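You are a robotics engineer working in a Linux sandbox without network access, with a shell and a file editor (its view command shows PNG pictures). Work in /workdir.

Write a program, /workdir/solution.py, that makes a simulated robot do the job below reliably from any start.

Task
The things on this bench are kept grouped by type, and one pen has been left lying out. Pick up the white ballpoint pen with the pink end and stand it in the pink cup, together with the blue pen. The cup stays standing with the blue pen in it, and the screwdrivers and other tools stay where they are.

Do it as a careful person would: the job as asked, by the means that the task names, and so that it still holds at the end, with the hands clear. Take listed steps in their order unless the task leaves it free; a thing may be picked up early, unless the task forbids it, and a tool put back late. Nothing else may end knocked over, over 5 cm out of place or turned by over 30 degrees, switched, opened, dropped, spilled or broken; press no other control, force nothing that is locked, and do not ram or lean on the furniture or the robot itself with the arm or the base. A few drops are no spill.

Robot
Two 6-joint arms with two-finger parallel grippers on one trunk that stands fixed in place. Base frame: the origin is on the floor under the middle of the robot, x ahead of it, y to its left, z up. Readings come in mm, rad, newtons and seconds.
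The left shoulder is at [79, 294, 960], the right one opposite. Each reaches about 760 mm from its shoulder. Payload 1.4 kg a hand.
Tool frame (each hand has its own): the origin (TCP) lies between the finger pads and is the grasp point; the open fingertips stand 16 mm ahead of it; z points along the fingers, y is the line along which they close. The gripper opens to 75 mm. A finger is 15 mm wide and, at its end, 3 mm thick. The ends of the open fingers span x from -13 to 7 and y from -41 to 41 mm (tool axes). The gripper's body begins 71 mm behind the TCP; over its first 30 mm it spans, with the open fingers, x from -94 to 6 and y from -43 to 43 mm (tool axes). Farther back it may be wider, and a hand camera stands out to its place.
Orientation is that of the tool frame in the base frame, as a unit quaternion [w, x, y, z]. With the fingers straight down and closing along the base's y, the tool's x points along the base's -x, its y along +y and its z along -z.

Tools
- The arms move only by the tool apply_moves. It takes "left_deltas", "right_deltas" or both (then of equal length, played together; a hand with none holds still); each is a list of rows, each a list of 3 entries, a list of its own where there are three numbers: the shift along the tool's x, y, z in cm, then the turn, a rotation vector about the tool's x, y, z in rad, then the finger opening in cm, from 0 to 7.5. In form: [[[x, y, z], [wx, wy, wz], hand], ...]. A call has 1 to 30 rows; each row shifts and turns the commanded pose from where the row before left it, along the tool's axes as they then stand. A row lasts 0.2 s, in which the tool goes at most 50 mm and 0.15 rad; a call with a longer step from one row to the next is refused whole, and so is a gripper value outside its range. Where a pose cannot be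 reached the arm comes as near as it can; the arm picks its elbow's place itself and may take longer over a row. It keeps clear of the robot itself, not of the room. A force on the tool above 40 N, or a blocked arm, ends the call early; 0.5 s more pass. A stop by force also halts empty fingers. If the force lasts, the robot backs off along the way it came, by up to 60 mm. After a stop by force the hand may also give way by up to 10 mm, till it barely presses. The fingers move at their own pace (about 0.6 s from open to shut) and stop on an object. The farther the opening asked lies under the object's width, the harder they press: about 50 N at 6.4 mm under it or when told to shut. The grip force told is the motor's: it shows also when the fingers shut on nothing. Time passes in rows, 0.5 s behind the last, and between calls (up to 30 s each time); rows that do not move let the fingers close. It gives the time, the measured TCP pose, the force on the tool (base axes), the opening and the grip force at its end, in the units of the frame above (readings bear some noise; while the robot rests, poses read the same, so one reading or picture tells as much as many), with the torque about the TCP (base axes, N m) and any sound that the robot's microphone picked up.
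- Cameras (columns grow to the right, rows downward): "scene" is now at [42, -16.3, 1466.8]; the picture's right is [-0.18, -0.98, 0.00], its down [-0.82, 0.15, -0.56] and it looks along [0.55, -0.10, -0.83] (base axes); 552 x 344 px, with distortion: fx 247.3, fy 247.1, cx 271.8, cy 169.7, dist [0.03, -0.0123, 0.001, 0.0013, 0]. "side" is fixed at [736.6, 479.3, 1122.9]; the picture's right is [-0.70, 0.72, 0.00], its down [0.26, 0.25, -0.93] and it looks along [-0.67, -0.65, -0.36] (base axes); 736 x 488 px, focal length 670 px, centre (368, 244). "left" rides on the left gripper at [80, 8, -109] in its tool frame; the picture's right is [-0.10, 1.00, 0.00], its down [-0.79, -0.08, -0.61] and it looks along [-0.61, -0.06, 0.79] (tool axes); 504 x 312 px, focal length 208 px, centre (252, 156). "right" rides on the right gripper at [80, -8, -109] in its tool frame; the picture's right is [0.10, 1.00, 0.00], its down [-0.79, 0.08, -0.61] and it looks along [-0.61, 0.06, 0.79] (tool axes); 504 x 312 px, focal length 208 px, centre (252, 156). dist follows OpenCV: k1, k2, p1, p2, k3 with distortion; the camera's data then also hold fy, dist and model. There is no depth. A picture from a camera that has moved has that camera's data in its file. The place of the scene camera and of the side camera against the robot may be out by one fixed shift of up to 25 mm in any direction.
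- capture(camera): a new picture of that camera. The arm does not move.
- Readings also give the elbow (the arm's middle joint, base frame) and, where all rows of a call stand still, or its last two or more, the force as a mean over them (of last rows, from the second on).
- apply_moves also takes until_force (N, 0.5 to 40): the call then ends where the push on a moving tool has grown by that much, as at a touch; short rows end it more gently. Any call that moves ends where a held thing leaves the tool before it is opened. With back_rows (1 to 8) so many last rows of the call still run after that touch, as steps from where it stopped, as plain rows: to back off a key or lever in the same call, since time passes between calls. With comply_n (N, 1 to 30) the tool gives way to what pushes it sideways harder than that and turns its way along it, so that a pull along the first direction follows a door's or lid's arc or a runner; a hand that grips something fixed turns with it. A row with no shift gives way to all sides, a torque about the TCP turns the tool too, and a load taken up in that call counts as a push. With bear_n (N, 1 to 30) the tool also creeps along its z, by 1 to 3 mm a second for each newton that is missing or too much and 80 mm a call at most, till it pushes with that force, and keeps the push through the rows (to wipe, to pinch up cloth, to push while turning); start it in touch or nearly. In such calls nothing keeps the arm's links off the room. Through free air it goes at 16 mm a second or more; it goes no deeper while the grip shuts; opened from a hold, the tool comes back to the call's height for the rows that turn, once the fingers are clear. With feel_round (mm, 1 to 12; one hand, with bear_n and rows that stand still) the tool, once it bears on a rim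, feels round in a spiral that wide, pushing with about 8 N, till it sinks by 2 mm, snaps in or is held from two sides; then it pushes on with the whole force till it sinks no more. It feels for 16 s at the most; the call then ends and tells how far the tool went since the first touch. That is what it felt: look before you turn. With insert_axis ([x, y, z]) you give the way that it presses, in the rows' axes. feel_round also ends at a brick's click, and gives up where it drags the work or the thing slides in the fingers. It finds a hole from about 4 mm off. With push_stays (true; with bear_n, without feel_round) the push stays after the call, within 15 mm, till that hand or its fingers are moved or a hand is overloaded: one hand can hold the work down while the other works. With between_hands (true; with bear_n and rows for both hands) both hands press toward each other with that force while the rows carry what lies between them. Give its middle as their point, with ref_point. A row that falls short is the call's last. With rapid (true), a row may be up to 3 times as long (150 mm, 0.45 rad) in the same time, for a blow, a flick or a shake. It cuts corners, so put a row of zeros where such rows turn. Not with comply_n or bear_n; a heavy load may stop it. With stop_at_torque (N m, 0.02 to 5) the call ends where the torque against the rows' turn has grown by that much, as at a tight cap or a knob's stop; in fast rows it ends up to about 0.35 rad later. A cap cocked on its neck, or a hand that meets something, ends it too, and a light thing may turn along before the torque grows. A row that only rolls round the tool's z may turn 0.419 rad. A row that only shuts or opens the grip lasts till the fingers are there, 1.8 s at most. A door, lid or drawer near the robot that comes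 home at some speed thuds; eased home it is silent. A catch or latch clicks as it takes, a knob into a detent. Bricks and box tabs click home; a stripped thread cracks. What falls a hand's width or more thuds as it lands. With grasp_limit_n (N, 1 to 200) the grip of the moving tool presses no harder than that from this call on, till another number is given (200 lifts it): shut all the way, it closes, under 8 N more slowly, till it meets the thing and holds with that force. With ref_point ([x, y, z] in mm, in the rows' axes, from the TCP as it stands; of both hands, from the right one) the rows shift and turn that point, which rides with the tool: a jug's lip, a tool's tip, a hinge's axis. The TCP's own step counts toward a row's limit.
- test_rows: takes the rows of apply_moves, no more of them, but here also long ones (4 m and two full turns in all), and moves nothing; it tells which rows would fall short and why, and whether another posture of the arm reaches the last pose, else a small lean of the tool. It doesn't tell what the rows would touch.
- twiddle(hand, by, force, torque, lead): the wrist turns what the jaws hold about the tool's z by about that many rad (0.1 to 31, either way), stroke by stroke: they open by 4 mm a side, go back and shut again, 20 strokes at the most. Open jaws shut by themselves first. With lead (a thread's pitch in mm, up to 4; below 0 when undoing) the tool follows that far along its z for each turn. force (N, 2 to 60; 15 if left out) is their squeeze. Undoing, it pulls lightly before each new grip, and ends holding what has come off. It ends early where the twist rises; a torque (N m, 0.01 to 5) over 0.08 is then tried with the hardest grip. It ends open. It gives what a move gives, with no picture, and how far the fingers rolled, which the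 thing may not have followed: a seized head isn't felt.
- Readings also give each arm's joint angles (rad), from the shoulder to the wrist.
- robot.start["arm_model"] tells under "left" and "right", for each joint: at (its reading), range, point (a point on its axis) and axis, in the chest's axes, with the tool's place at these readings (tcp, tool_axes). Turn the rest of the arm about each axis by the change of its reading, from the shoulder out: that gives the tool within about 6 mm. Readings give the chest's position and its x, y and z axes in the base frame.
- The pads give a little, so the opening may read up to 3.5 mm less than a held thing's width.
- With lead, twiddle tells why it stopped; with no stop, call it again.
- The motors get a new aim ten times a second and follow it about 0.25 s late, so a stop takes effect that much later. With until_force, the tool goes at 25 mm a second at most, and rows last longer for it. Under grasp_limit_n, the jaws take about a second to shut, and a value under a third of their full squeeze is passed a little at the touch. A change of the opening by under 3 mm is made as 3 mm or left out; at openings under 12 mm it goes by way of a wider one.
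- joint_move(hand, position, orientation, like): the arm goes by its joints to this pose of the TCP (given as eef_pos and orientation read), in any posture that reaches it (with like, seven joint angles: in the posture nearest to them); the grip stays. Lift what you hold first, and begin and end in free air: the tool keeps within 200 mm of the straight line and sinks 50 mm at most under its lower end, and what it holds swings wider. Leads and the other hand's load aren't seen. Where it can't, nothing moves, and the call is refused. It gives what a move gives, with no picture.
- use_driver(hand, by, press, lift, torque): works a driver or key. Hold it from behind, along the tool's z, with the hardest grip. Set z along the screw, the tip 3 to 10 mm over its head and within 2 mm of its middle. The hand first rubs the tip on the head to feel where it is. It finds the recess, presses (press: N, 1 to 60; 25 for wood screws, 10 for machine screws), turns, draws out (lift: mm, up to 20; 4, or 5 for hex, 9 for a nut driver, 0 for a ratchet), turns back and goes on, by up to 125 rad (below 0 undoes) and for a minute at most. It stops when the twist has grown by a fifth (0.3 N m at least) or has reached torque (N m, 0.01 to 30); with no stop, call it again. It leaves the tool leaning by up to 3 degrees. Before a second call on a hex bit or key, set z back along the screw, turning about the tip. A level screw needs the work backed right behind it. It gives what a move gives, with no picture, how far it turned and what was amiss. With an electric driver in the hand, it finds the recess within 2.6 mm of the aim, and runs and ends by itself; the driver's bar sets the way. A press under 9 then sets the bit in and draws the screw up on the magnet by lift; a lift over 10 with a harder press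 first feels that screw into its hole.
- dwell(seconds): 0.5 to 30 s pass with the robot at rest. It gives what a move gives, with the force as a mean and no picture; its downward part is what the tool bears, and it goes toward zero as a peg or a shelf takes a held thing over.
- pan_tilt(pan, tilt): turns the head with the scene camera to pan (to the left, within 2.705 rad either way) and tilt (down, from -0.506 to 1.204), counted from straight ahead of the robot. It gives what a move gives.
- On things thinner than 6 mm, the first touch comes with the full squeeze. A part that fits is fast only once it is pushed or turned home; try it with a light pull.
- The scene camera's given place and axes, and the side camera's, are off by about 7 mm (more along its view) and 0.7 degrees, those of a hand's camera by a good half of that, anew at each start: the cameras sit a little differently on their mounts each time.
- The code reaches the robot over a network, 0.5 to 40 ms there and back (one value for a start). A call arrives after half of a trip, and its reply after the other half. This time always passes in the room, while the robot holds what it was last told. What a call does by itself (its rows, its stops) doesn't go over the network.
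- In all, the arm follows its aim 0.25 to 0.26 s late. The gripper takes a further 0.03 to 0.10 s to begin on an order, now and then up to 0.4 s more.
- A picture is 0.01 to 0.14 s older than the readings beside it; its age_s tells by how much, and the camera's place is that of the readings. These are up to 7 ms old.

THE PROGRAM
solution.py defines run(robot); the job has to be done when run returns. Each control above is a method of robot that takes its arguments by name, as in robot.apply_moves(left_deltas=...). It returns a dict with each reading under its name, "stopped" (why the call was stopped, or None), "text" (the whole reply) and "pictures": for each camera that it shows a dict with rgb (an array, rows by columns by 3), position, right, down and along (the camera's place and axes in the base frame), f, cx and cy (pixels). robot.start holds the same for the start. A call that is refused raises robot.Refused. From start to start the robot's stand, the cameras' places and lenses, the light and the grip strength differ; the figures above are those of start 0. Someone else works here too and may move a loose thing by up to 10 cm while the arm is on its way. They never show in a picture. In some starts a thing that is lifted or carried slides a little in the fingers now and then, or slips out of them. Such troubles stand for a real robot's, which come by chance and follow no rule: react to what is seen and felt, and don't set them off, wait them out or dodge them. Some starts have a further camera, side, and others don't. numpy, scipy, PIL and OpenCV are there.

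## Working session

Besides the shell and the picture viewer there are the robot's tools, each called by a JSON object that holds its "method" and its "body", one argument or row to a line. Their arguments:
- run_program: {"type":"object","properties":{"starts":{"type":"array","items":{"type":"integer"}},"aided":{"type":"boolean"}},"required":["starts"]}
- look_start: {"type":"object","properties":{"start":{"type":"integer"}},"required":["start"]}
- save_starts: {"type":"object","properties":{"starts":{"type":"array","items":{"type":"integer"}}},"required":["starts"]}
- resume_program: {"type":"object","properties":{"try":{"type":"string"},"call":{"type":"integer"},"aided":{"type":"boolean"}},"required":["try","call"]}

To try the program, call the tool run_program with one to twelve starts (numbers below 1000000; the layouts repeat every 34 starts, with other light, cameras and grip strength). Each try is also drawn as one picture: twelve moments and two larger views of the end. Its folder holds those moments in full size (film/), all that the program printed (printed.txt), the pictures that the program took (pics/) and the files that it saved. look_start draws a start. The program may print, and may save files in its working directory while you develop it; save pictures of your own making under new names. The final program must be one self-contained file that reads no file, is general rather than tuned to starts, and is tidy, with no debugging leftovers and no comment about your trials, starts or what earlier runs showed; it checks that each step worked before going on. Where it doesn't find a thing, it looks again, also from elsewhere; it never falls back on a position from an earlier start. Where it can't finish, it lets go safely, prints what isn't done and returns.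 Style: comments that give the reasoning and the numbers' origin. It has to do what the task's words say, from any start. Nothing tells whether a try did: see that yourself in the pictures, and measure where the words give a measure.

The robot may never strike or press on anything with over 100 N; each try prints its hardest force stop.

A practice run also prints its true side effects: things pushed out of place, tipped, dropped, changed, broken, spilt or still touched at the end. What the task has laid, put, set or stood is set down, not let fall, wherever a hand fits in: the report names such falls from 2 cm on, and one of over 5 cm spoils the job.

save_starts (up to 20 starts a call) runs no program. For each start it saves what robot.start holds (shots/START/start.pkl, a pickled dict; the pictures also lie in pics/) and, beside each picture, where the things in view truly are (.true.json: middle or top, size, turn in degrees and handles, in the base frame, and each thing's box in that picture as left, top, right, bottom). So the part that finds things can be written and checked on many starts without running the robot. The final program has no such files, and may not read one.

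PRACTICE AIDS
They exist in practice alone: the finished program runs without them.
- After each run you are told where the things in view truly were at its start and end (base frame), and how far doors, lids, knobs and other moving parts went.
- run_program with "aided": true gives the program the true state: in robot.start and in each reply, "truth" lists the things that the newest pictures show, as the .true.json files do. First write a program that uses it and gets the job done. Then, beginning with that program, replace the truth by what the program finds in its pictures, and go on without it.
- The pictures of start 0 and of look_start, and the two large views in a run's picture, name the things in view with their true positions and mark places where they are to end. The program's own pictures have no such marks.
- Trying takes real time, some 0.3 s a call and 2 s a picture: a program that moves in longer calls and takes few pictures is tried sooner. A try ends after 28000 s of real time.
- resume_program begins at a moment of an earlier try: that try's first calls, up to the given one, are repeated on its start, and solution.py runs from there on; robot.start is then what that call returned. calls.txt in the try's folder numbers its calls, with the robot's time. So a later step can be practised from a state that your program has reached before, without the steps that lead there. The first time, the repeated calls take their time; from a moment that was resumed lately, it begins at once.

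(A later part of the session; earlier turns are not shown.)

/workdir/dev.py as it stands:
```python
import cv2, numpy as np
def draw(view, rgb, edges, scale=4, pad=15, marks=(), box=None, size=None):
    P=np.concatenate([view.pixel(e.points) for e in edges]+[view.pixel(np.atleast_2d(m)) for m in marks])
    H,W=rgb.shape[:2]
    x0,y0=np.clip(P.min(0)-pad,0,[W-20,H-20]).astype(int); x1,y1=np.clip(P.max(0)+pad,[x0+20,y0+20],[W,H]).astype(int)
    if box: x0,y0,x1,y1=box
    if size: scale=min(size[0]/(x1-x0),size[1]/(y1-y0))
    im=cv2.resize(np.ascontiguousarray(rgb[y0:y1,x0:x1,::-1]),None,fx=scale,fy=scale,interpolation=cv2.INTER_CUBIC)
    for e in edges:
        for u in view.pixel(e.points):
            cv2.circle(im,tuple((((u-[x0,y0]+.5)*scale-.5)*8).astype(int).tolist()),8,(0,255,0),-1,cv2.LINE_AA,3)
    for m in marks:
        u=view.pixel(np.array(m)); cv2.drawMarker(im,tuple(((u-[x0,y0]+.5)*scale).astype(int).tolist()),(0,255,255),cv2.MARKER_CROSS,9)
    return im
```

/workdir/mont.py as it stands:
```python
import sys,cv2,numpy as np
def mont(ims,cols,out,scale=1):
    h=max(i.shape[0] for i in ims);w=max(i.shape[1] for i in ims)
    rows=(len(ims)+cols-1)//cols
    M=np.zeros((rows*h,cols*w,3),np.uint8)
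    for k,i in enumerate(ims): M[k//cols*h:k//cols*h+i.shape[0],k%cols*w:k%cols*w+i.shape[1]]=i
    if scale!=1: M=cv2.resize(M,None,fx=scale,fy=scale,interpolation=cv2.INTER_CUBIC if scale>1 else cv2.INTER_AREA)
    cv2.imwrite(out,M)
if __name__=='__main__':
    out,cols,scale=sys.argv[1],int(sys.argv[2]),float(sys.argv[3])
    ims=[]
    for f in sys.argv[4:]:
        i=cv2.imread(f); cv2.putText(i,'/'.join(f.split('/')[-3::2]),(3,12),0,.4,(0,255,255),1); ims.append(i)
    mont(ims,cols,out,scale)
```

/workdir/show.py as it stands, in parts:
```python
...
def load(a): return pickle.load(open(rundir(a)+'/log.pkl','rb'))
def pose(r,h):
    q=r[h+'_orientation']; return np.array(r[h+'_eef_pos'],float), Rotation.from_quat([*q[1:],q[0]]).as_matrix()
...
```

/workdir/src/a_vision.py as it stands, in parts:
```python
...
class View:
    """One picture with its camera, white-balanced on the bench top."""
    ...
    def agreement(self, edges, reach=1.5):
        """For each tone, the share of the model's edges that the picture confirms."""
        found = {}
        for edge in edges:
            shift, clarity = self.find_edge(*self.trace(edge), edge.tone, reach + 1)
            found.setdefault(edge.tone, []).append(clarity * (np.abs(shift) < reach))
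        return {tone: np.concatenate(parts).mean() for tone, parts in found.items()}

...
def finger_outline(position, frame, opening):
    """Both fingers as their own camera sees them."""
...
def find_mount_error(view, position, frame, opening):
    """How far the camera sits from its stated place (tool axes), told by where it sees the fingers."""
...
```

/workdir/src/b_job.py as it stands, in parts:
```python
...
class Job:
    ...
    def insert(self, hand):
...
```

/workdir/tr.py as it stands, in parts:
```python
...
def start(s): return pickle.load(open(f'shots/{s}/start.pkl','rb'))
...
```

```bash
cd /workdir; cat src/b_job.py
```

```text
# ---------------------------------------------------------------- the hands

class Setback(Exception):
    """A step did not work; the job is taken up again from a fresh look."""


def pointing_down(yaw):
    """Tool frame with the fingers down and the camera looking toward the bearing yaw."""
    return turn(UP, yaw) @ np.diag([-1.0, 1.0, -1.0])


def bearing_of(v):
    return np.degrees(np.arctan2(v[1], v[0]))


class Hand:
    def __init__(self, robot, side):
        self.robot, self.side = robot, side
        self.sign = 1 if side == "left" else -1
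        self.other = None
        self.holding = False
        self.mount_error = self.cast = None
        self.read(robot.start)
        self.aim_opening = min(self.opening, 75.0)      # the reading's noise may pass the gripper's limit

    def read(self, reply):
        w, x, y, z = reply[f"{self.side}_orientation"]
        self.frame = Rotation.from_quat([x, y, z, w]).as_matrix()
        self.position = np.array(reply[f"{self.side}_eef_pos"], float)
        self.opening = reply[f"{self.side}_opening"]
        self.holding = self.holding and self.grips_pen()

    def grips_pen(self):
        # The pen is 10 mm thick, 13 over its clip; the pads give by up to 3.5 mm.
        return 6 < self.opening < 15

    def outward(self, point):
        """The level direction from this arm's shoulder to the point."""
        return unit((point - [79, self.sign * 294, 0]) * [1, 1, 0])

    def to_base(self, pen):
        return Pen(self.position + self.frame @ pen.end, self.frame @ pen.axis)

    def to_tool(self, pen):
        return Pen(self.frame.T @ (pen.end - self.position), self.frame.T @ pen.axis)

    def rows(self, position, frame, step):
        """A straight path in rows of at most step mm and 0.12 rad (0.15 is allowed)."""
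        shift = position - self.position
        spin = Rotation.from_matrix(self.frame.T @ frame).as_rotvec()
        count = int(np.clip(np.ceil(max(np.linalg.norm(shift) / step, np.linalg.norm(spin) / 0.12)), 1, 30))
        frames = self.frame @ Rotation.from_rotvec(np.outer(np.arange(count) / count, spin)).as_matrix()
        return [[(f.T @ shift / count / 10).tolist(), (spin / count).tolist(), self.aim_opening / 10] for f in frames]

    def play(self, rows, **options):
        was_held = self.holding or self.other.holding
        reply = self.robot.apply_moves(**{f"{self.side}_deltas": rows}, **options)
        self.read(reply)
        self.other.read(reply)
        if was_held and not (self.holding or self.other.holding):
            raise Setback("the pen slipped out of the fingers")
        if reply["stopped"]:
            raise Setback(f"the {self.side} arm was stopped: {reply['stopped']}")

    def reaches(self, position, frame):
        reply = self.robot.test_rows(**{f"{self.side}_deltas": self.rows(position, frame, 25)})
        return "fall short" not in reply["text"]

    def shift(self, by, step=15):
        self.play(self.rows(self.position + by, self.frame, step))

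    def move(self, position, frame, within=15.0, step=20, tries=4):
        """The soft joints stop short of their command, so what is still missing is commanded again."""
        for _ in range(tries):
            self.play(self.rows(position, frame, step))
            if np.linalg.norm(position - self.position) < within:
                return
        if np.linalg.norm(position - self.position) > within + 10:
            raise Setback(f"the {self.side} arm did not get to its aim")

    def rise(self, height):
        if self.position[2] < height:
            self.shift(UP * (height - self.position[2]))

    def touch_down(self):
        """Down in 3 mm steps till the hand stalls; the force reading is too coarse for so light a touch."""
        heights = [self.position[2]]
        for _ in range(10):
            self.shift(-3 * UP)
            heights.append(self.position[2])
            # Joint friction alone can swallow the first three steps.
            if len(heights) > 4 and heights[-3] - heights[-1] < 1.5:
                return

    def set_opening(self, opening, **options):
        self.aim_opening = opening
        self.play([[[0, 0, 0], [0, 0, 0], opening / 10]] * 2, **options)

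    def grip(self):
        self.set_opening(0, grasp_limit_n=25)       # half the full squeeze is ample for a pen
        self.holding = self.grips_pen()
        if not self.holding:
            raise Setback(f"the {self.side} fingers shut to {self.opening} mm, not on the pen")

    def release(self):
        self.holding = False
        self.set_opening(OPEN)

    def park(self):
        """To its own side, high up, where its camera overlooks the near part of the bench."""
        place = np.array([270, self.sign * 210, 1005.0])
        if np.linalg.norm(place - self.position) > 25:
            self.rise(CLEAR_Z + (PEN_LENGTH - 30 if self.holding else 0))
            self.move(place, pointing_down(0), step=30)

    def look(self, picture=None):
        view = View(picture or self.robot.capture(camera=self.side)["pictures"][self.side], self.cast)
        self.cast = view.cast
        if self.mount_error is None and not self.holding:
            self.mount_error = find_mount_error(view, self.position, self.frame, self.opening)
        if self.mount_error is not None:
            view.origin += self.frame @ self.mount_error
        return view


# ---------------------------------------------------------------- the job

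OPEN = 34.0         # 12 mm of play on either side of the pen, yet narrow enough to pass its neighbours
CLEAR_Z = BENCH_Z + 140     # the blue pen stands 108 mm tall; add the fingertips and the readings' error
PICK_AT = 68.0      # from the pink end: past the clip, at the balance point, the end still in the hand's picture
# The pen in the hand that picked it, in tool axes: its radius short of the fingertips, which touched the bench.
CROSSWISE = Pen(np.array([PICK_AT, 0, 11]), np.array([-1.0, 0, 0]))
# The pen in the hand that takes it over: 27 mm deep between the wedge-shaped pads, along their middle line.
# That slant also tilts the hand outward when the pen hangs upright, which the wrist needs at arm's length.
SLANT = turn([0, 1, 0], 17)
LENGTHWISE = Pen(np.array([-5, 0, 0]) - SLANT[:, 2] * 12, SLANT[:, 2])


class Job:
    def __init__(self, robot):
        self.robot = robot
        self.hands = right, left = Hand(robot, "right"), Hand(robot, "left")
        right.other, left.other = left, right
        self.start_views = [hand.look(robot.start["pictures"][hand.side]) for hand in self.hands]
        self.start_views.append(View(robot.start["pictures"]["scene"]))
        self.cup = None
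        self.home = None        # the pen as it was first seen: a place known to be free once it is gone
        self.way = 1            # -1 if the pen is picked with its tip on the camera's side
        self.touch_z = None     # what the picking hand read when it touched down
        self.grip = None        # the pen in the axes of the hand that holds it lengthwise

    # ---- looking

    def lookouts(self):
        """Pictures of the bench, from more and more places."""
        views, self.start_views = self.start_views, []
        yield from views
        for hand in self.hands:
            hand.park()
        for hand in self.hands:
            yield hand.look()
        self.robot.pan_tilt(pan=0.0, tilt=1.1)      # from the head, 1.1 rad down is the bench's near part
        yield View(self.robot.capture(camera="scene")["pictures"]["scene"])
        for x, y, z in ((250, 50, 960), (340, 90, 980), (250, 180, 930)):
            for hand in self.hands:
                if not hand.holding:
                    hand.move(np.array([x, hand.sign * y, z]), pointing_down(0), step=30)
                    view = hand.look()
                    hand.park()
                    yield view

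    def survey(self):
        """The pen where it lies, or None if it stands in the cup."""
        pen = cup = None
        for view in self.lookouts():
            seen = find_cup(view)
            if seen and find_standing_pen(view, seen):
                return None
            pen, cup = pen or find_lying_pen(view), cup or seen
            if pen and cup:
                self.cup, self.home = cup, self.home or pen
                return pen
        raise Setback(f"the {'cup' if pen else 'white pen'} was not found")

    def locate_cup(self):
        self.cup = next(filter(None, map(find_cup, self.lookouts())), None)
        if self.cup is None:
            raise Setback("the cup was not found")

    def blue_pen_in_cup(self):
        return any((cup := find_cup(view)) and find_blue_pen(view, cup) is not None for view in self.lookouts())

    # ---- picking up and putting down

    def choose_hand(self, pen):
        """Best is the right hand, camera at the pink end: that leaves the left for the cup on its side."""
        spot = pen.end + pen.axis * PICK_AT
        options = [(hand, way) for way in (1, -1) for hand in self.hands
                   if hand.reaches(spot + UP * 15, pointing_down(bearing_of(pen.axis * way)))]
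        if not options:
            raise Setback("the pen lies out of reach")

        def room(option):
            # The gripper's body is centred 44 mm ahead of the fingers; 110 mm from the cup it is clear.
            return min(110, np.linalg.norm((spot + pen.axis * option[1] * 44 - self.cup.rim)[:2]))

        hand, self.way = max(options, key=room)
        return hand

    def pick(self, pen):
        for hand in self.hands:
            hand.park()
        hand = self.choose_hand(pen)
        hand.aim_opening = OPEN
        # The hand is truly up to 30 mm from its reading, but its camera errs with it: each nearer look
        # leaves less to trust. It looks from a little behind, or the fingers would hide the pen.
        for height, back in ((120, 45), (60, 35), (35, 30)):
            ahead = unit(pen.axis * [1, 1, 0]) * self.way
            hand.move(pen.end + pen.axis * PICK_AT - ahead * back + UP * height, pointing_down(bearing_of(ahead)), 6)
            before, pen = pen, find_lying_pen(hand.look())
            if pen is None or np.linalg.norm(pen.end - before.end) > 60 or pen.axis @ before.axis < 0.9:
                raise Setback("the pen is not where it was")
        # 22 mm above the pen's middle, the fingertips are just above its back.
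        hand.move(pen.end + pen.axis * PICK_AT + UP * 22, pointing_down(bearing_of(pen.axis * self.way)), 3)
        hand.touch_down()
        self.touch_z, self.grip = hand.position[2], None
        hand.grip()
        hand.shift(UP * 40, step=10)
        hand.rise(CLEAR_Z)
        return hand

    def put_down(self, hand):
        """Lay the pen back where it was first seen, turned as it lay then, as nearly as the arm can."""
        spot = self.home.end + self.home.axis * PICK_AT
        hand.rise(CLEAR_Z)
        poses = ((np.append((spot - hand.outward(spot) * nearer)[:2], CLEAR_Z),
                  pointing_down(bearing_of(self.home.axis * self.way) + swing))
                 for nearer in (0, 50) for swing in (0, -25, 25, -45, 45))
        place, frame = next((pose for pose in poses if hand.reaches(*pose)), (hand.position, hand.frame))
        hand.move(place, frame)
        hand.move(np.append(place[:2], self.touch_z + 14), frame, 5)
        hand.touch_down()
        hand.release()
        hand.shift(UP * 40, step=10)

    # ---- from hand to hand

    def present(self, giver):
        """Hold the pink end up toward the other arm; gives the pen and the giver's picture of it."""
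        # Over the pen's own place, in case it slips, and well to the right of the cup. Turned by 70 and tilted
        # by 35 degrees, both wrists stay within their range and above the tall tools at the back.
        place = np.array([np.clip(self.home.end[0] + PICK_AT, 295, 350), np.clip(self.cup.rim[1] - 150, -70, 0),
                          BENCH_Z + 130])
        giver.move(place, turn(UP, giver.sign * 70) @ turn([0, 1, 0], 35) @ pointing_down(0), 6)
        view, pen = giver.look(), giver.to_base(CROSSWISE)
        slide = find_slide(view, pen)
        if slide is None:
            raise Setback("the pen's pink end was not seen in the hand")
        self.cup = find_cup(view) or self.cup
        return Pen(pen.end + pen.axis * slide, pen.axis), view

    def hand_over(self, giver):
        taker = giver.other
        offered, view = self.present(giver)
        grey_before = finger_grey(view, giver.position, giver.frame)
        toward_robot = giver.frame[:, 1] * -np.sign(giver.frame[0, 1])      # the side for the taker's camera
        pen = offered       # from here on: where the taker, by its own readings, has to go for it
        taker.aim_opening = OPEN + 6
        for gap in (85, 35, 0, 0, 0, 0, 0):
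            x = unit(toward_robot - pen.axis * (toward_robot @ pen.axis))
            frame = np.column_stack([x, np.cross(pen.axis, x), pen.axis]) @ SLANT.T
            taker.move(pen.end - pen.axis * gap - frame @ LENGTHWISE.end, frame, 6 if gap else 3)
            view = taker.look()
            pen = find_offered_pen(view, pen, taker.frame)
            if pen is None:
                raise Setback("the offered pen was not seen")
            if gap:
                continue
            # The taker's camera gives the line of sight to the pen. The giver's looks across that line and
            # shows where on it the pen is; if the taker's finger is not in its picture yet, farther on.
            sight = unit(pen.end - view.origin)
            view = giver.look()
            offset = find_other_finger(view, finger_grey(view, giver.position, giver.frame), grey_before,
                                       taker.position + offered.end - pen.end, taker.frame, taker.opening)
            farther = 15 if offset is None else -offset[0] / (sight @ taker.frame[:, 0])
            pen = Pen(pen.end + sight * farther, pen.axis)
            miss = taker.to_tool(pen).end - LENGTHWISE.end
            if offset is not None and np.all(np.abs(miss) < [3.5, 4, 5]):       # a third of what the pads allow
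                break
        else:
            raise Setback("the hands could not be lined up")
        taker.grip()
        self.grip = Pen(LENGTHWISE.end + miss * [1, 0, 1], LENGTHWISE.axis)
        giver.release()
        giver.shift(-50 * giver.frame[:, 2])
        giver.park()

    # ---- into the cup

    def pose_for(self, hand, tip, lean, up=UP):
        """The hand's pose that puts the held pen's tip there, the pen leaning toward the shoulder."""
        outward = hand.outward(tip)
        axis = turn(np.cross(outward, up), lean) @ -up
        frame = pointing_down(bearing_of(outward))
        frame = Rotation.align_vectors([axis], [frame @ self.grip.axis])[0].as_matrix() @ frame
        return tip - frame @ (self.grip.end + self.grip.axis * PEN_LENGTH), frame

    def least_lean(self, hand, tip):
        """Leaning buys reach. 8 degrees settle which way the pen comes to rest; 20 still fit into the cup."""
        spare = hand.outward(tip) * 20 + UP * 10
        return next((lean for lean in (8, 14) if hand.reaches(*self.pose_for(hand, tip + spare, lean))), 20)

    def measure_grip(self, hand):
        """Look at the held pen with the mat behind its tip; on the white bench its end does not show."""
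        spot = self.home.end + self.home.axis * 95
        outward = hand.outward(spot)
        # Low, the mat is hard to miss; but not so low if the cup has been put near.
        height = 45 if np.linalg.norm((spot - self.cup.rim)[:2]) > 120 else CLEAR_Z - BENCH_Z
        lean = self.least_lean(hand, spot - outward * 30 + UP * height)
        # The camera sees the tip at about 28 degrees to the pen.
        above = (UP - outward * np.tan(np.radians(28 + lean))) * height
        if hand.position[2] > CLEAR_Z + 70:
            hand.move(*self.pose_for(hand, np.append((spot + above)[:2], CLEAR_Z), lean), 25)
        for nearer in (0, 30):
            hand.move(*self.pose_for(hand, spot + above - outward * nearer, lean), 10)
            view, supposed = hand.look(), hand.to_base(self.grip)
            slide = find_slide(view, supposed)
            if slide is None:
                raise Setback("the held pen was not seen")
            slid = Pen(supposed.end + supposed.axis * slide, supposed.axis)
            held = find_held_pen(view, slid)
            self.grip = hand.to_tool(held or slid)
            if held:
                break
        hand.shift(UP * (CLEAR_Z - BENCH_Z - height) * 0.7 - outward * 30)

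    def approach_cup(self, hand):
        """Find the cup with this hand's own camera; gives the offset in it that is free of the blue pen."""
        outward = hand.outward(self.cup.rim)
        # The camera sees nothing behind the tip, so it looks from well before the cup.
        for before in (85, 140):
            tip = np.append((self.cup.rim - outward * before)[:2], CLEAR_Z - 5)
            hand.move(*self.pose_for(hand, tip, self.least_lean(hand, tip)), 10)
            view = hand.look()
            cup = find_cup(view)
            if cup:
                break
        else:
            raise Setback("the cup is not where it was")
        self.cup = cup
        blue = find_blue_pen(view, cup)
        if blue is None:
            return np.zeros(3)
        # The blue pen crosses the cup from rim to floor. Their two radii, 10 mm, to the nearer side of it.
        side = np.cross(UP, blue)
        return side * (-10 if side @ outward > 0 else 10)

    def insert(self, hand):
        aside = self.approach_cup(hand)
        lean = self.least_lean(hand, self.cup.rim + UP * 28)

        def aim_at(height):
            # The pen's line passes the free offset halfway down the cup.
            back = np.tan(np.radians(lean)) * (height + CUP_DEPTH / 2)
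            return self.cup.rim + aside - hand.outward(self.cup.rim) * back + self.cup.axis * height

        hand.move(*self.pose_for(hand, aim_at(70), lean), 10)       # over the blue pen's top
        for height in (28, 8, -15, -38, 1 - CUP_DEPTH):
            for _ in range(3):
                # Inside the cup, fewer corrections: they would only press on whatever is in the way.
                hand.move(*self.pose_for(hand, aim_at(height), lean, self.cup.axis), 3, step=6, tries=3 if height > 0 else 2)
                view, pen = hand.look(), hand.to_base(self.grip)
                slide, cup = find_slide(view, pen), find_cup(view, self.cup)
                if cup is None or np.linalg.norm(cup.rim - self.cup.rim) > 25:
                    raise Setback("the cup is not where it was")
                # Above the cup, 2 mm at the pads may be a swivel that is 10 mm at the tip.
                if slide is None or abs(slide) > (2 if height > 0 else 12):
                    raise Setback("the pen slid in the fingers")
                self.cup = cup
                miss = pen.end + pen.axis * PEN_LENGTH - aim_at(height)
                if np.linalg.norm(miss) < (5 if height == 8 else 9):
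                    break
            else:
                raise Setback("the pen could not be guided into the cup")
        hand.release()
        hand.shift(UP * 50, step=10)

    # ---- the whole

    def holder(self):
        return next((hand for hand in self.hands if hand.holding), None)

    def attempt(self):
        """True if the pen is seen to stand in the cup; otherwise one go at getting it there."""
        if self.holder():
            self.locate_cup()
        else:
            pen = self.survey()
            if pen is None:
                return True
            hand = self.pick(pen)
            if self.way < 0:
                self.put_down(hand)
                return False
            self.hand_over(hand)
        self.measure_grip(self.holder())
        self.insert(self.holder())
        return False

    def recover(self):
        """Empty hands back off. A pen that is held crosswise is laid down, to be picked afresh."""
        for hand in self.hands:
            if not hand.holding and (hand.position[2] < CLEAR_Z + 60 or hand.opening < OPEN - 5):
                hand.release()
                hand.shift(-60 * hand.frame[:, 2])
            if not hand.holding:
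                hand.park()
        if self.holder() and self.grip is None:
            self.put_down(self.holder())
        elif self.holder():
            self.holder().rise(CLEAR_Z + PEN_LENGTH - 30)

    def let_go(self):
        """Leave the pen on the bench and clear the hands."""
        self.recover()
        hand = self.holder()
        if hand:
            # With its tip on the mat and leaning well over, it has only a short way to topple.
            spot = self.home.end + self.home.axis * BARREL_END
            for height in (CLEAR_Z - BENCH_Z, 10):
                hand.move(*self.pose_for(hand, spot + UP * height, 30), 10)
            hand.touch_down()
            hand.release()
        for hand in self.hands:
            hand.park()


def run(robot):
    job = Job(robot)
    trouble = None
    for _ in range(10):     # a plain job takes two rounds: one to do it and one to see it done
        try:
            if trouble:
                job.recover()
            trouble = None
            if job.attempt():
                print("Done: the white pen stands in the cup" +
                      (" with the blue pen." if job.blue_pen_in_cup() else ", but the blue pen was not seen in it."))
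                return
        except (Setback, robot.Refused) as setback:
            trouble = str(setback)
            print(f"Setback: {trouble}.")
    try:
        job.let_go()
    except (Setback, robot.Refused) as setback:
        print(f"Setback while letting go: {setback}.")
    print("Not done: the white pen was not seen to stand in the cup.")
```

```bash
cd /workdir; cat src/z_dev.py; cat show.py; cat tl.sh; cat summ.py; cat runs/012_start5/printed.txt | head -40; ls runs/012_start5/pics | head -80
```

```text
# ======== development hooks (not part of the final program)
import sys, pickle, traceback
_LOG=[]; _CUR={}
def _fmt(a): return np.round(np.array(a,float),1).tolist()
class _Spy:
    def __init__(s,robot): s._r=robot; s.start=robot.start; s.Refused=robot.Refused; s.n=0
    def __getattr__(s,name):
        f=getattr(s._r,name)
        def g(**k):
            r=f(**k); s.n+=1
            if name=='apply_moves' and 'inject' in globals(): r=inject(s._r,r) or r
            tr={t['name']:t for t in r.get('truth',[])}
            ts=' '.join(f"{a}={tr[n]['centre']}/{tr[n]['yaw']}/{tr[n]['tilt']}" for a,n in(('PEN','ballpoint pen'),('CUP','pen cup'),('GEL','gel pen')) if n in tr)
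            if name=='apply_moves':
                h='left' if 'left_deltas' in k else 'right'
                extra=[l for l in r['text'].split('\n') if not l.startswith(('left_','right_','chest','head','time','left joints','right joints','truth'))]
                print(f"  #{s.n} t{r['time']} {h[0]} n{len(k[h+'_deltas'])} {r[h+'_eef_pos']} F{r[h+'_ft_force']} op{r[h+'_opening']}",r['stopped'] or '',*extra)
                _CUR['r']={a:b for a,b in r.items() if a not in('pictures',)}
            elif name=='capture':
                print(f"  #{s.n} CAP{len(_LOG)} {k['camera']} {ts}")
                _LOG.append(dict(cam=k['camera'],pic=r['pictures'][k['camera']],r=_CUR.get('r'),truth=tr,finds=[],n=s.n))
            elif name=='test_rows': print(f"  #{s.n} test",r['text'][:110])
            return r
        return g
def _wrap(name):
    f=globals()[name]
    def g(view,*a,**k):
        o=f(view,*a,**k); d='None'
        if isinstance(o,Pen):
            w=o
            d=f"end {_fmt(o.end)} axis {np.round(o.axis,3).tolist()} tip {_fmt(o.end+140*o.axis)}"
        elif isinstance(o,Cup): d=f"rim {_fmt(o.rim)} axis {np.round(o.axis,3).tolist()}"
        elif o is not None: d=str(np.round(o,2).tolist()) if isinstance(o,np.ndarray) else str(o)
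        print('   >',name,d)
        q=w if isinstance(o,Pen) else o
        for c in _LOG[-3:]:
            if c['pic'] is view._pic: c['finds'].append((name,tuple(q) if isinstance(q,tuple) else q,view.origin.copy(),[tuple(x) if isinstance(x,tuple) else x for x in a])); c['cast']=view.cast
        return o
    globals()[name]=g
for _n in [n for n in list(globals()) if n.startswith('find_') and n!='find_pen']: _wrap(_n)
_vi=View.__init__
def _vi2(s,p,*a,**k): _vi(s,p,*a,**k); s._pic=p
View.__init__=_vi2
def _m(name,after):
    f=getattr(Job,name)
    def g(s,*a,**k):
        print('  ==',name); _CUR['job']=s; _CUR['step']=name; _CUR['k']=0
        o=f(s,*a,**k); after(s); return o
    setattr(Job,name,g)
def _pg(s): print('   grip',s.grip)
for _n in('hand_over','measure_grip'): _m(_n,_pg)
for _n in('survey','pick','put_down','insert','recover','let_go','locate_cup'): _m(_n,lambda s:0)
_run=run
class _Tee:
    def __init__(s): s.f=open('trace.txt','w')
    def write(s,t):
        s.f.write(t)
        if t.strip() and not t.startswith('  ') and s.new: sys.__stdout__.write(t[:200]+'\n')
        s.new=t.endswith('\n')
    new=True
    def flush(s): s.f.flush()
def run(robot):
    sys.stdout=_Tee()
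    try: _run(_Spy(robot))
    except Exception: traceback.print_exc(file=sys.stdout)
    finally:
        sys.stdout.flush(); sys.stdout=sys.__stdout__; pickle.dump(_LOG,open('log.pkl','wb'))
import sys,pickle,glob; sys.path.insert(0,'src')
from a_vision import *
from mont import mont
from dev import draw
def rundir(a):
    a=str(a); n,_,s=a.partition("s"); return sorted(glob.glob(f"runs/{int(n):03d}_start{s}" if s else f"runs/{int(n):03d}_*"))[0]
def load(a): return pickle.load(open(rundir(a)+'/log.pkl','rb'))
def pose(r,h):
    q=r[h+'_orientation']; return np.array(r[h+'_eef_pos'],float), Rotation.from_quat([*q[1:],q[0]]).as_matrix()
def overlay(c,size=(500,400),full=False,tag=''):
    v=View(c['pic'],c.get('cast')); E=[];M=[]
    for name,o,origin,a in c['finds']:
        if name=='find_slide' and any(f[0]=='find_held_pen' for f in c['finds']): continue
        if o is None or 'mount' in name: continue
        v.origin=origin
        if name=='find_cup': E+=cup_outline(Cup(*o),v.origin); M.append(o[0])
        elif name=='find_blue_pen': M.append(np.array(a[0][0])+o*30)
        elif name=='find_slide': pen=Pen(*a[0]); E+=pen_outline(pen,v.origin); M.append(pen.end+140*pen.axis)
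        elif name=='find_other_finger':
            pb,Rb,op=a[2:]; y=np.sign((v.origin-pb)@Rb[:,1])*(op/2+1.5); b=np.linspace(-15,20,12)
            E.append(Edge(pb+(np.r_[np.c_[b*0+5,b*0+y,-b],np.c_[finger_far_edge(b),b*0+y,-b]]+o)@Rb.T,None,None))
        elif isinstance(o,tuple) and len(o)==2: pen=Pen(*o); E+=pen_outline(pen,v.origin); M.append(pen.end+140*pen.axis)
    rgb=c['pic']['rgb']; H,W=rgb.shape[:2]
    if not E: E=[Edge(v.origin[None]+v.axes[:,2]*100,None,None)]; full=True
    im=draw(v,rgb,E,size=size,pad=25,marks=M,box=(0,0,W,H) if full else None)
    cv2.putText(im,tag+c['cam'],(3,14),0,.5,(0,255,255),1); return im
if __name__=='__main__':
    ims=[]; full='-f' in sys.argv; args=[a for a in sys.argv[1:] if a!='-f']
    for a in args:
        r,_,idx=a.partition(':'); L=load(r)
        for i in ([int(i) for i in idx.split(',')] if idx else range(len(L))):
            if i<len(L): ims.append(overlay(L[i],(504,312) if full else (330,330),full,f'{r}:{i%len(L)} '))
    mont(ims,min(len(ims),3 if full else 5),'v/a.png')
# tl.sh run start from
sed -n "/#$3 /,\$p" runs/$(printf %03d $1)_start$2/trace.txt | sed 's/ CUP=.*//' | cut -c1-${4:-210}
import sys,glob,re
for d in sorted(sum((glob.glob(f'runs/{int(a):03d}_*') for a in sys.argv[1:]),[])):
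    t=open(d+'/trace.txt').read()
    miss=re.findall(r'find_other_finger (.*)',t)
    g=re.findall(r'grip Pen\(end=array\(\[(.*?)\]\), axis=array\(\[(.*?)\]',t,re.S)
    import numpy as np
    gs=[f"{np.fromstring(a,sep=',').round(0)[[0,2]]} {np.degrees(np.arcsin(np.fromstring(b,sep=',')[0])):.0f}deg" for a,b in g]
    print(d[5:],'miss',[' '.join(m.split()) for m in miss],'grip',gs[:3],'slide',[round(float(x),1) if x!='None' else x for x in re.findall(r'find_slide (\S+)',t)][:8],'blue',[(round(float(np.degrees(np.arctan2(*np.fromstring(b,sep=',')[1::-1])))) if b else None) for b in re.findall(r'find_blue_pen (?:\[(.*?)\]|None)',t)][:3],'leant' if 'leant' in t else '','OOR' if 'out of reach' in t else '', 'lastz',re.findall(r'PEN=\[\S+ \S+ (\S+)\]\S*/(\d+) [^\n]*\n(?:   [^\n]*\n)*  #\d+ t\S+ [lr] n2 [^\n]*op3[12]\.',t)[-1:])
Setback: the pen's pink end was not seen in the hand.
Setback: the pen's pink end was not seen in the hand.
Setback: the pen's pink end was not seen in the hand.
Setback: the pen's pink end was not seen in the hand.
Setback: the pen's pink end was not seen in the hand.
Setback: the pen's pink end was not seen in the hand.
Setback: the pen's pink end was not seen in the hand.
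Setback: the pen is not where it was.
Setback: the pen is not where it was.
Setback: the pen is not where it was.
Not done: the white pen was not seen to stand in the cup.
000_left.json
000_left.png
000_right.json
000_right.png
000_scene.json
000_scene.png
000_side.json
000_side.png
010_right.json
010_right.png
013_right.json
013_right.png
015_right.json
015_right.png
034_right.json
034_right.png
053_right.json
053_right.png
061_right.json
061_right.png
063_right.json
063_right.png
065_right.json
065_right.png
083_right.json
083_right.png
105_right.json
105_right.png
113_right.json
113_right.png
115_right.json
115_right.png
118_right.json
118_right.png
138_right.json
138_right.png
156_right.json
156_right.png
164_right.json
164_right.png
166_right.json
166_right.png
168_right.json
168_right.png
185_right.json
185_right.png
206_right.json
206_right.png
214_right.json
214_right.png
216_right.json
216_right.png
218_right.json
218_right.png
237_right.json
237_right.png
255_right.json
255_right.png
263_right.json
263_right.png
265_right.json
265_right.png
267_right.json
267_right.png
285_right.json
285_right.png
306_right.json
306_right.png
313_right.json
313_right.png
315_right.json
315_right.png
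317_right.json
317_right.png
333_right.json
333_right.png
354_right.json
354_right.png
361_right.json
361_right.png
```

```bash
cd /workdir; grep -n "CAP\|Setback\|>" runs/012_start5/trace.txt | cut -c1-160 | head -30; grep -n "CAP\|Setback\|>" runs/012_start5/trace.txt | cut -c1-160 | tail -22; python3 show.py -f 12s5:2,3,4,-3,-2,-1
```

```text
1:   > find_mount_error [7.88, 1.37, -21.77]
2:   > find_mount_error [-6.55, 1.21, 3.57]
4:   > find_cup rim [351.9, 87.1, 831.3] axis [0.059, 0.009, 0.998]
5:   > find_standing_pen None
6:   > find_lying_pen end [212.8, -66.1, 782.8] axis [0.998, -0.051, 0.022] tip [352.6, -73.2, 785.9]
16:  #9 CAP0 right 
17:   > find_lying_pen end [223.4, -72.4, 767.4] axis [0.998, -0.04, 0.041] tip [363.1, -78.0, 773.1]
20:  #12 CAP1 right 
21:   > find_lying_pen end [222.5, -69.8, 783.8] axis [0.999, -0.044, -0.023] tip [362.3, -76.0, 780.6]
23:  #14 CAP2 right 
24:   > find_lying_pen end [223.7, -69.1, 783.9] axis [0.999, -0.043, -0.023] tip [363.5, -75.2, 780.7]
41:  #30 CAP3 right 
42:   > find_slide None
43:Setback: the pen's pink end was not seen in the hand.
62:  #46 CAP4 right 
63:   > find_cup rim [353.1, 89.0, 831.8] axis [0.043, -0.014, 0.999]
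64:   > find_standing_pen None
65:   > find_lying_pen end [200.3, -65.7, 780.4] axis [0.996, -0.083, 0.025] tip [339.7, -77.4, 784.0]
73:  #53 CAP5 right 
74:   > find_lying_pen end [208.5, -79.5, 767.6] axis [0.998, -0.043, 0.04] tip [348.3, -85.5, 773.2]
76:  #55 CAP6 right 
77:   > find_lying_pen end [210.3, -76.5, 778.1] axis [0.999, -0.052, -0.0] tip [350.1, -83.8, 778.1]
79:  #57 CAP7 right 
80:   > find_lying_pen end [210.1, -75.0, 779.3] axis [0.999, -0.051, -0.007] tip [349.9, -82.1, 778.4]
96:  #72 CAP8 right 
97:   > find_slide None
98:Setback: the pen's pink end was not seen in the hand.
120:  #91 CAP9 right 
121:   > find_cup rim [353.1, 88.3, 831.8] axis [0.045, -0.017, 0.999]
122:   > find_standing_pen None
438:  #334 CAP38 right 
439:   > find_cup rim [353.4, 88.8, 831.5] axis [0.048, -0.015, 0.999]
440:   > find_standing_pen None
441:   > find_lying_pen end [201.5, -65.6, 778.7] axis [0.996, -0.09, 0.03] tip [340.9, -78.2, 782.9]
449:  #341 CAP39 right 
450:   > find_lying_pen end [212.0, -80.1, 760.8] axis [0.996, -0.048, 0.073] tip [351.5, -86.9, 771.0]
452:  #343 CAP40 right 
453:   > find_lying_pen end [213.6, -76.0, 772.8] axis [0.998, -0.06, 0.023] tip [353.4, -84.4, 776.0]
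456:  #346 CAP41 right 
457:   > find_lying_pen None
458:Setback: the pen is not where it was.
465:  #351 CAP42 right 
466:   > find_cup rim [353.4, 89.2, 831.6] axis [0.048, -0.016, 0.999]
467:   > find_standing_pen None
468:   > find_lying_pen end [201.5, -64.7, 778.0] axis [0.995, -0.092, 0.032] tip [340.9, -77.6, 782.5]
476:  #358 CAP43 right 
477:   > find_lying_pen end [211.2, -79.5, 762.6] axis [0.997, -0.051, 0.06] tip [350.8, -86.6, 771.1]
479:  #360 CAP44 right 
480:   > find_lying_pen end [212.7, -75.7, 774.4] axis [0.998, -0.061, 0.018] tip [352.4, -84.2, 776.8]
482:  #362 CAP45 right 
483:   > find_lying_pen None
484:Setback: the pen is not where it was.
```

View /workdir/v/a.png

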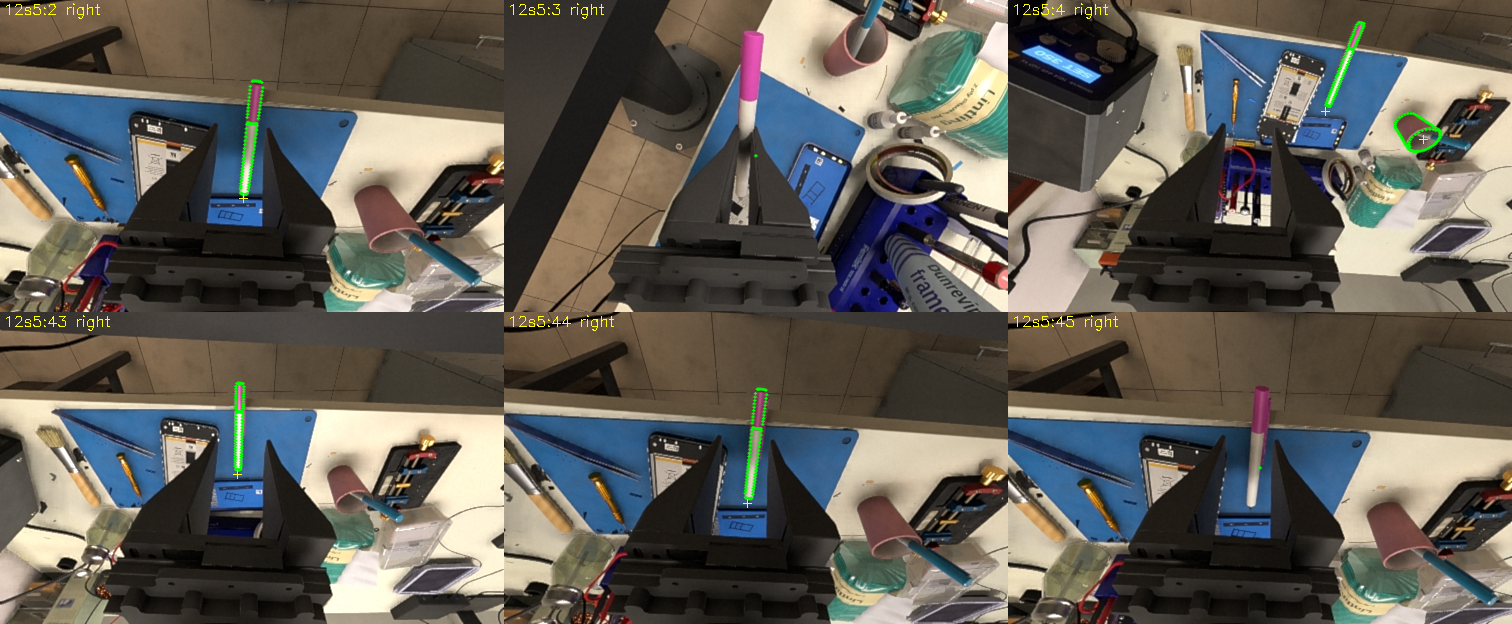

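```bash
cd /workdir; cat dev.py; cat t6.py; cat > t11.py <<'E'
import sys,pickle; sys.path.insert(0,'src')
from a_vision import *
from show import pose
from dev import draw
from mont import mont
ims=[]
for s in range(40):
    st=pickle.load(open(f'shots/{s}/start.pkl','rb'))
    out=[]
    for h in('right','left'):
        v=View(st['pictures'][h]); p,R=pose(st,h); op=st[h+'_opening']
        x=find_mount_error(v,p,R,op)
        a=None if x is None else v.agreement(finger_outline(p-R@x,R,op))['dark']
        out.append(f"{h[0]} {None if x is None else x.round(1)} {a and round(a,2)} f{v.focal:.0f}")
        if str(s)+h[0] in sys.argv[1:]:
            for xx in (x,np.zeros(3)):
                ims.append(draw(v,st['pictures'][h]['rgb'],finger_outline(p-R@xx,R,op),size=(756,468),box=(0,0,504,312)))
    print(s,*out,sep=' | ')
if ims: mont(ims,2,'v/a.png')
E
python3 t11.py 5r
```

```text
import cv2, numpy as np
def draw(view, rgb, edges, scale=4, pad=15, marks=(), box=None, size=None):
    P=np.concatenate([view.pixel(e.points) for e in edges]+[view.pixel(np.atleast_2d(m)) for m in marks])
    H,W=rgb.shape[:2]
    x0,y0=np.clip(P.min(0)-pad,0,[W-20,H-20]).astype(int); x1,y1=np.clip(P.max(0)+pad,[x0+20,y0+20],[W,H]).astype(int)
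    if box: x0,y0,x1,y1=box
    if size: scale=min(size[0]/(x1-x0),size[1]/(y1-y0))
    im=cv2.resize(np.ascontiguousarray(rgb[y0:y1,x0:x1,::-1]),None,fx=scale,fy=scale,interpolation=cv2.INTER_CUBIC)
    for e in edges:
        for u in view.pixel(e.points):
            cv2.circle(im,tuple((((u-[x0,y0]+.5)*scale-.5)*8).astype(int).tolist()),8,(0,255,0),-1,cv2.LINE_AA,3)
    for m in marks:
        u=view.pixel(np.array(m)); cv2.drawMarker(im,tuple(((u-[x0,y0]+.5)*scale).astype(int).tolist()),(0,255,255),cv2.MARKER_CROSS,9)
    return im
import sys,time; sys.path.insert(0,'src')
from a_vision import *
from tr import *
for s in range(0,40):
  T=truth(s); pc=np.array(T['ballpoint pen']['centre'])+[0,0,.5]; cc=pc+[59,157,51.5]; r=start(s); o=f'{s}'
  for k in('right','left','scene'):
    v=View(r['pictures'][k]); pen=find_lying_pen(v); rim=find_cup(v)
    o+=f' | {k} '+(f'p{np.linalg.norm(pen.end+70*pen.axis-pc):.0f}/{pen_score(v,pen):.2f}' if pen else 'p-')+(f' c{np.linalg.norm(rim-cc):.0f}' if rim is not None else ' c-')
    if rim is not None:
        l=find_blue_pen(v,rim); o+=' g-' if l is None else f' g{np.degrees(np.arctan2(l[1],l[0])):.0f}'
    if k!='scene':
        q=r[k+'_orientation'];R=Rotation.from_quat([*q[1:],q[0]]).as_matrix();m=find_mount_error(v,np.array(r[k+'_eef_pos']),R,75); o+=' m-' if m is None else ''
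  print(o)
0 | r [-0.9 -0.4  0.2] 0.8600000143051147 f208 | l [-1.6  0.6  1.7] 0.7799999713897705 f208
1 | r [-5.2  2.  -5.3] 0.7300000190734863 f208 | l [-2.7 -4.1 -0.5] 0.8100000023841858 f208
2 | r [ 2.7  1.8 -7.8] 0.7300000190734863 f208 | l [ 0.2 -1.2 -2.9] 0.8700000047683716 f208
3 | r [ 0.5 -0.8 -2.8] 0.8100000023841858 f208 | l [ 3.7  0.2 -5.3] 0.8299999833106995 f208
4 | r [ 2.5  1.7 -3.2] 0.7200000286102295 f208 | l [ 0.3 -1.6 -2.8] 0.7799999713897705 f208
5 | r [  7.9   1.4 -21.8] 0.550000011920929 f208 | l [-6.6  1.2  3.6] 0.9300000071525574 f208
6 | r [-2.6 -4.3 -1.5] 0.75 f208 | l [-0.1  0.3 -3.5] 0.8100000023841858 f208
7 | r [-3.5  1.2 -1.9] 0.800000011920929 f208 | l None None f208
8 | r [0.6 0.3 0.9] 0.800000011920929 f208 | l [ 0.7  4.7 -3.5] 0.8600000143051147 f208
9 | r [ 4.  -2.5 -6.6] 0.7099999785423279 f208 | l [-3.7 -4.1  7.3] 0.9200000166893005 f208
10 | r [  2.2   3.4 -12.2] 0.8199999928474426 f208 | l [ 0.5 -0.3 -4.4] 0.6800000071525574 f208
11 | r [ 3.3 -0.   0. ] 0.6899999976158142 f208 | l [-0.8 -2.1  3.5] 0.9599999785423279 f208
12 | r [-0.8  1.8  2.4] 0.7900000214576721 f208 | l [-4.5  5.4 -1.8] 0.7300000190734863 f208
13 | r [-1.4 -0.3 -6.2] 0.6600000262260437 f208 | l [-1.4  3.9 -2.4] 0.7599999904632568 f208
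14 | r [-2.2  0.4  1.4] 0.7699999809265137 f208 | l [ 0.7  1.7 -2.7] 0.9700000286102295 f208
15 | r [ 0.7 -0.7 -0.2] 0.75 f208 | l [ 0.6 -1.9 -2.7] 0.8399999737739563 f208
16 | r [ 2.8 -0.4 -2.7] 0.7099999785423279 f208 | l [-2.  -3.   4.8] 0.9100000262260437 f208
17 | r [-1.   1.6  2. ] 0.7099999785423279 f208 | l [ 2.6  2.7 -0.1] 0.9599999785423279 f208
18 | r [-1.2  2.1 -3.6] 0.6700000166893005 f208 | l [ 0.6  2.  -2.6] 0.8600000143051147 f208
19 | r [-8.6 -1.1 -0.7] 0.8299999833106995 f208 | l [-0.5 -3.1 -3.4] 0.8999999761581421 f208
20 | r [-7.8 -2.1 -0.1] 0.7599999904632568 f208 | l [ 4.7  1.8 -6.6] 0.8100000023841858 f208
21 | r [ 2.3 -2.4  1.8] 0.6299999952316284 f208 | l [-4.2  1.5  0.3] 0.75 f208
22 | r [ 8.7  0.3 -5.7] 0.6899999976158142 f208 | l [-1.2  4.6  1.3] 0.7200000286102295 f208
23 | r [ 1.9  0.8 -6. ] 0.8799999952316284 f208 | l [ 6.   4.9 -2.9] 0.7900000214576721 f208
24 | r [ 1.2 -1.9 -5.4] 0.6800000071525574 f208 | l [-1.   1.3  0.5] 0.9800000190734863 f208
25 | r [-6.2 -0.5 -3. ] 0.7599999904632568 f208 | l [ 7.4  1.2 -7.8] 0.5199999809265137 f208
26 | r [-2.4 -1.3 -1.3] 0.6499999761581421 f208 | l [-3.5 -0.2 -3.5] 0.7099999785423279 f208
27 | r [-0.2  0.   0.2] 0.7300000190734863 f208 | l [ 6.  -1.2 -9.4] 0.9800000190734863 f208
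28 | r [-1.4 -2.6 -3. ] 0.7300000190734863 f208 | l [-8.9 -0.1  6.8] 0.6499999761581421 f208
29 | r [ 1.4  1.2 -7.3] 0.6899999976158142 f208 | l [-5.9 -2.9 -1.1] 0.6000000238418579 f208
30 | r [ 1.9  0.2 -5.2] 0.7200000286102295 f208 | l [-2.  -0.7  0.6] 0.949999988079071 f208
31 | r [ 1.  -0.7 -2.4] 0.8100000023841858 f208 | l [ 1.4 -0.7 -9.5] 0.9900000095367432 f208
32 | r [-1.8  0.3 -3.6] 0.7799999713897705 f208 | l [1.9 1.2 2.4] 0.949999988079071 f208
33 | r [  6.   -2.5 -12.9] 0.5799999833106995 f208 | l [ 2.7 -0.4 -1.9] 0.8799999952316284 f208
34 | r [-0.1 -0.4  5.3] 0.8899999856948853 f208 | l [-4.9  0.6 -1.6] 0.9100000262260437 f208
35 | r [-0.7  1.3 -5. ] 0.7799999713897705 f208 | l [-3.   0.8  2.2] 0.7900000214576721 f208
36 | r [  3.    1.5 -12.2] 0.7599999904632568 f208 | l [-4.2 -1.8 -7.5] 0.7300000190734863 f208
37 | r [-1.6  0.7 -2.8] 0.8799999952316284 f208 | l [-2.7 -1.2  0.4] 0.9300000071525574 f208
38 | r [-3.8  1.8  0.4] 0.800000011920929 f208 | l [-4.3 -4.1  1.7] 0.9200000166893005 f208
39 | r [ 2.4 -3.1  0.1] 0.800000011920929 f208 | l [ 0.9 -2.8 -2.4] 0.8500000238418579 f208
```

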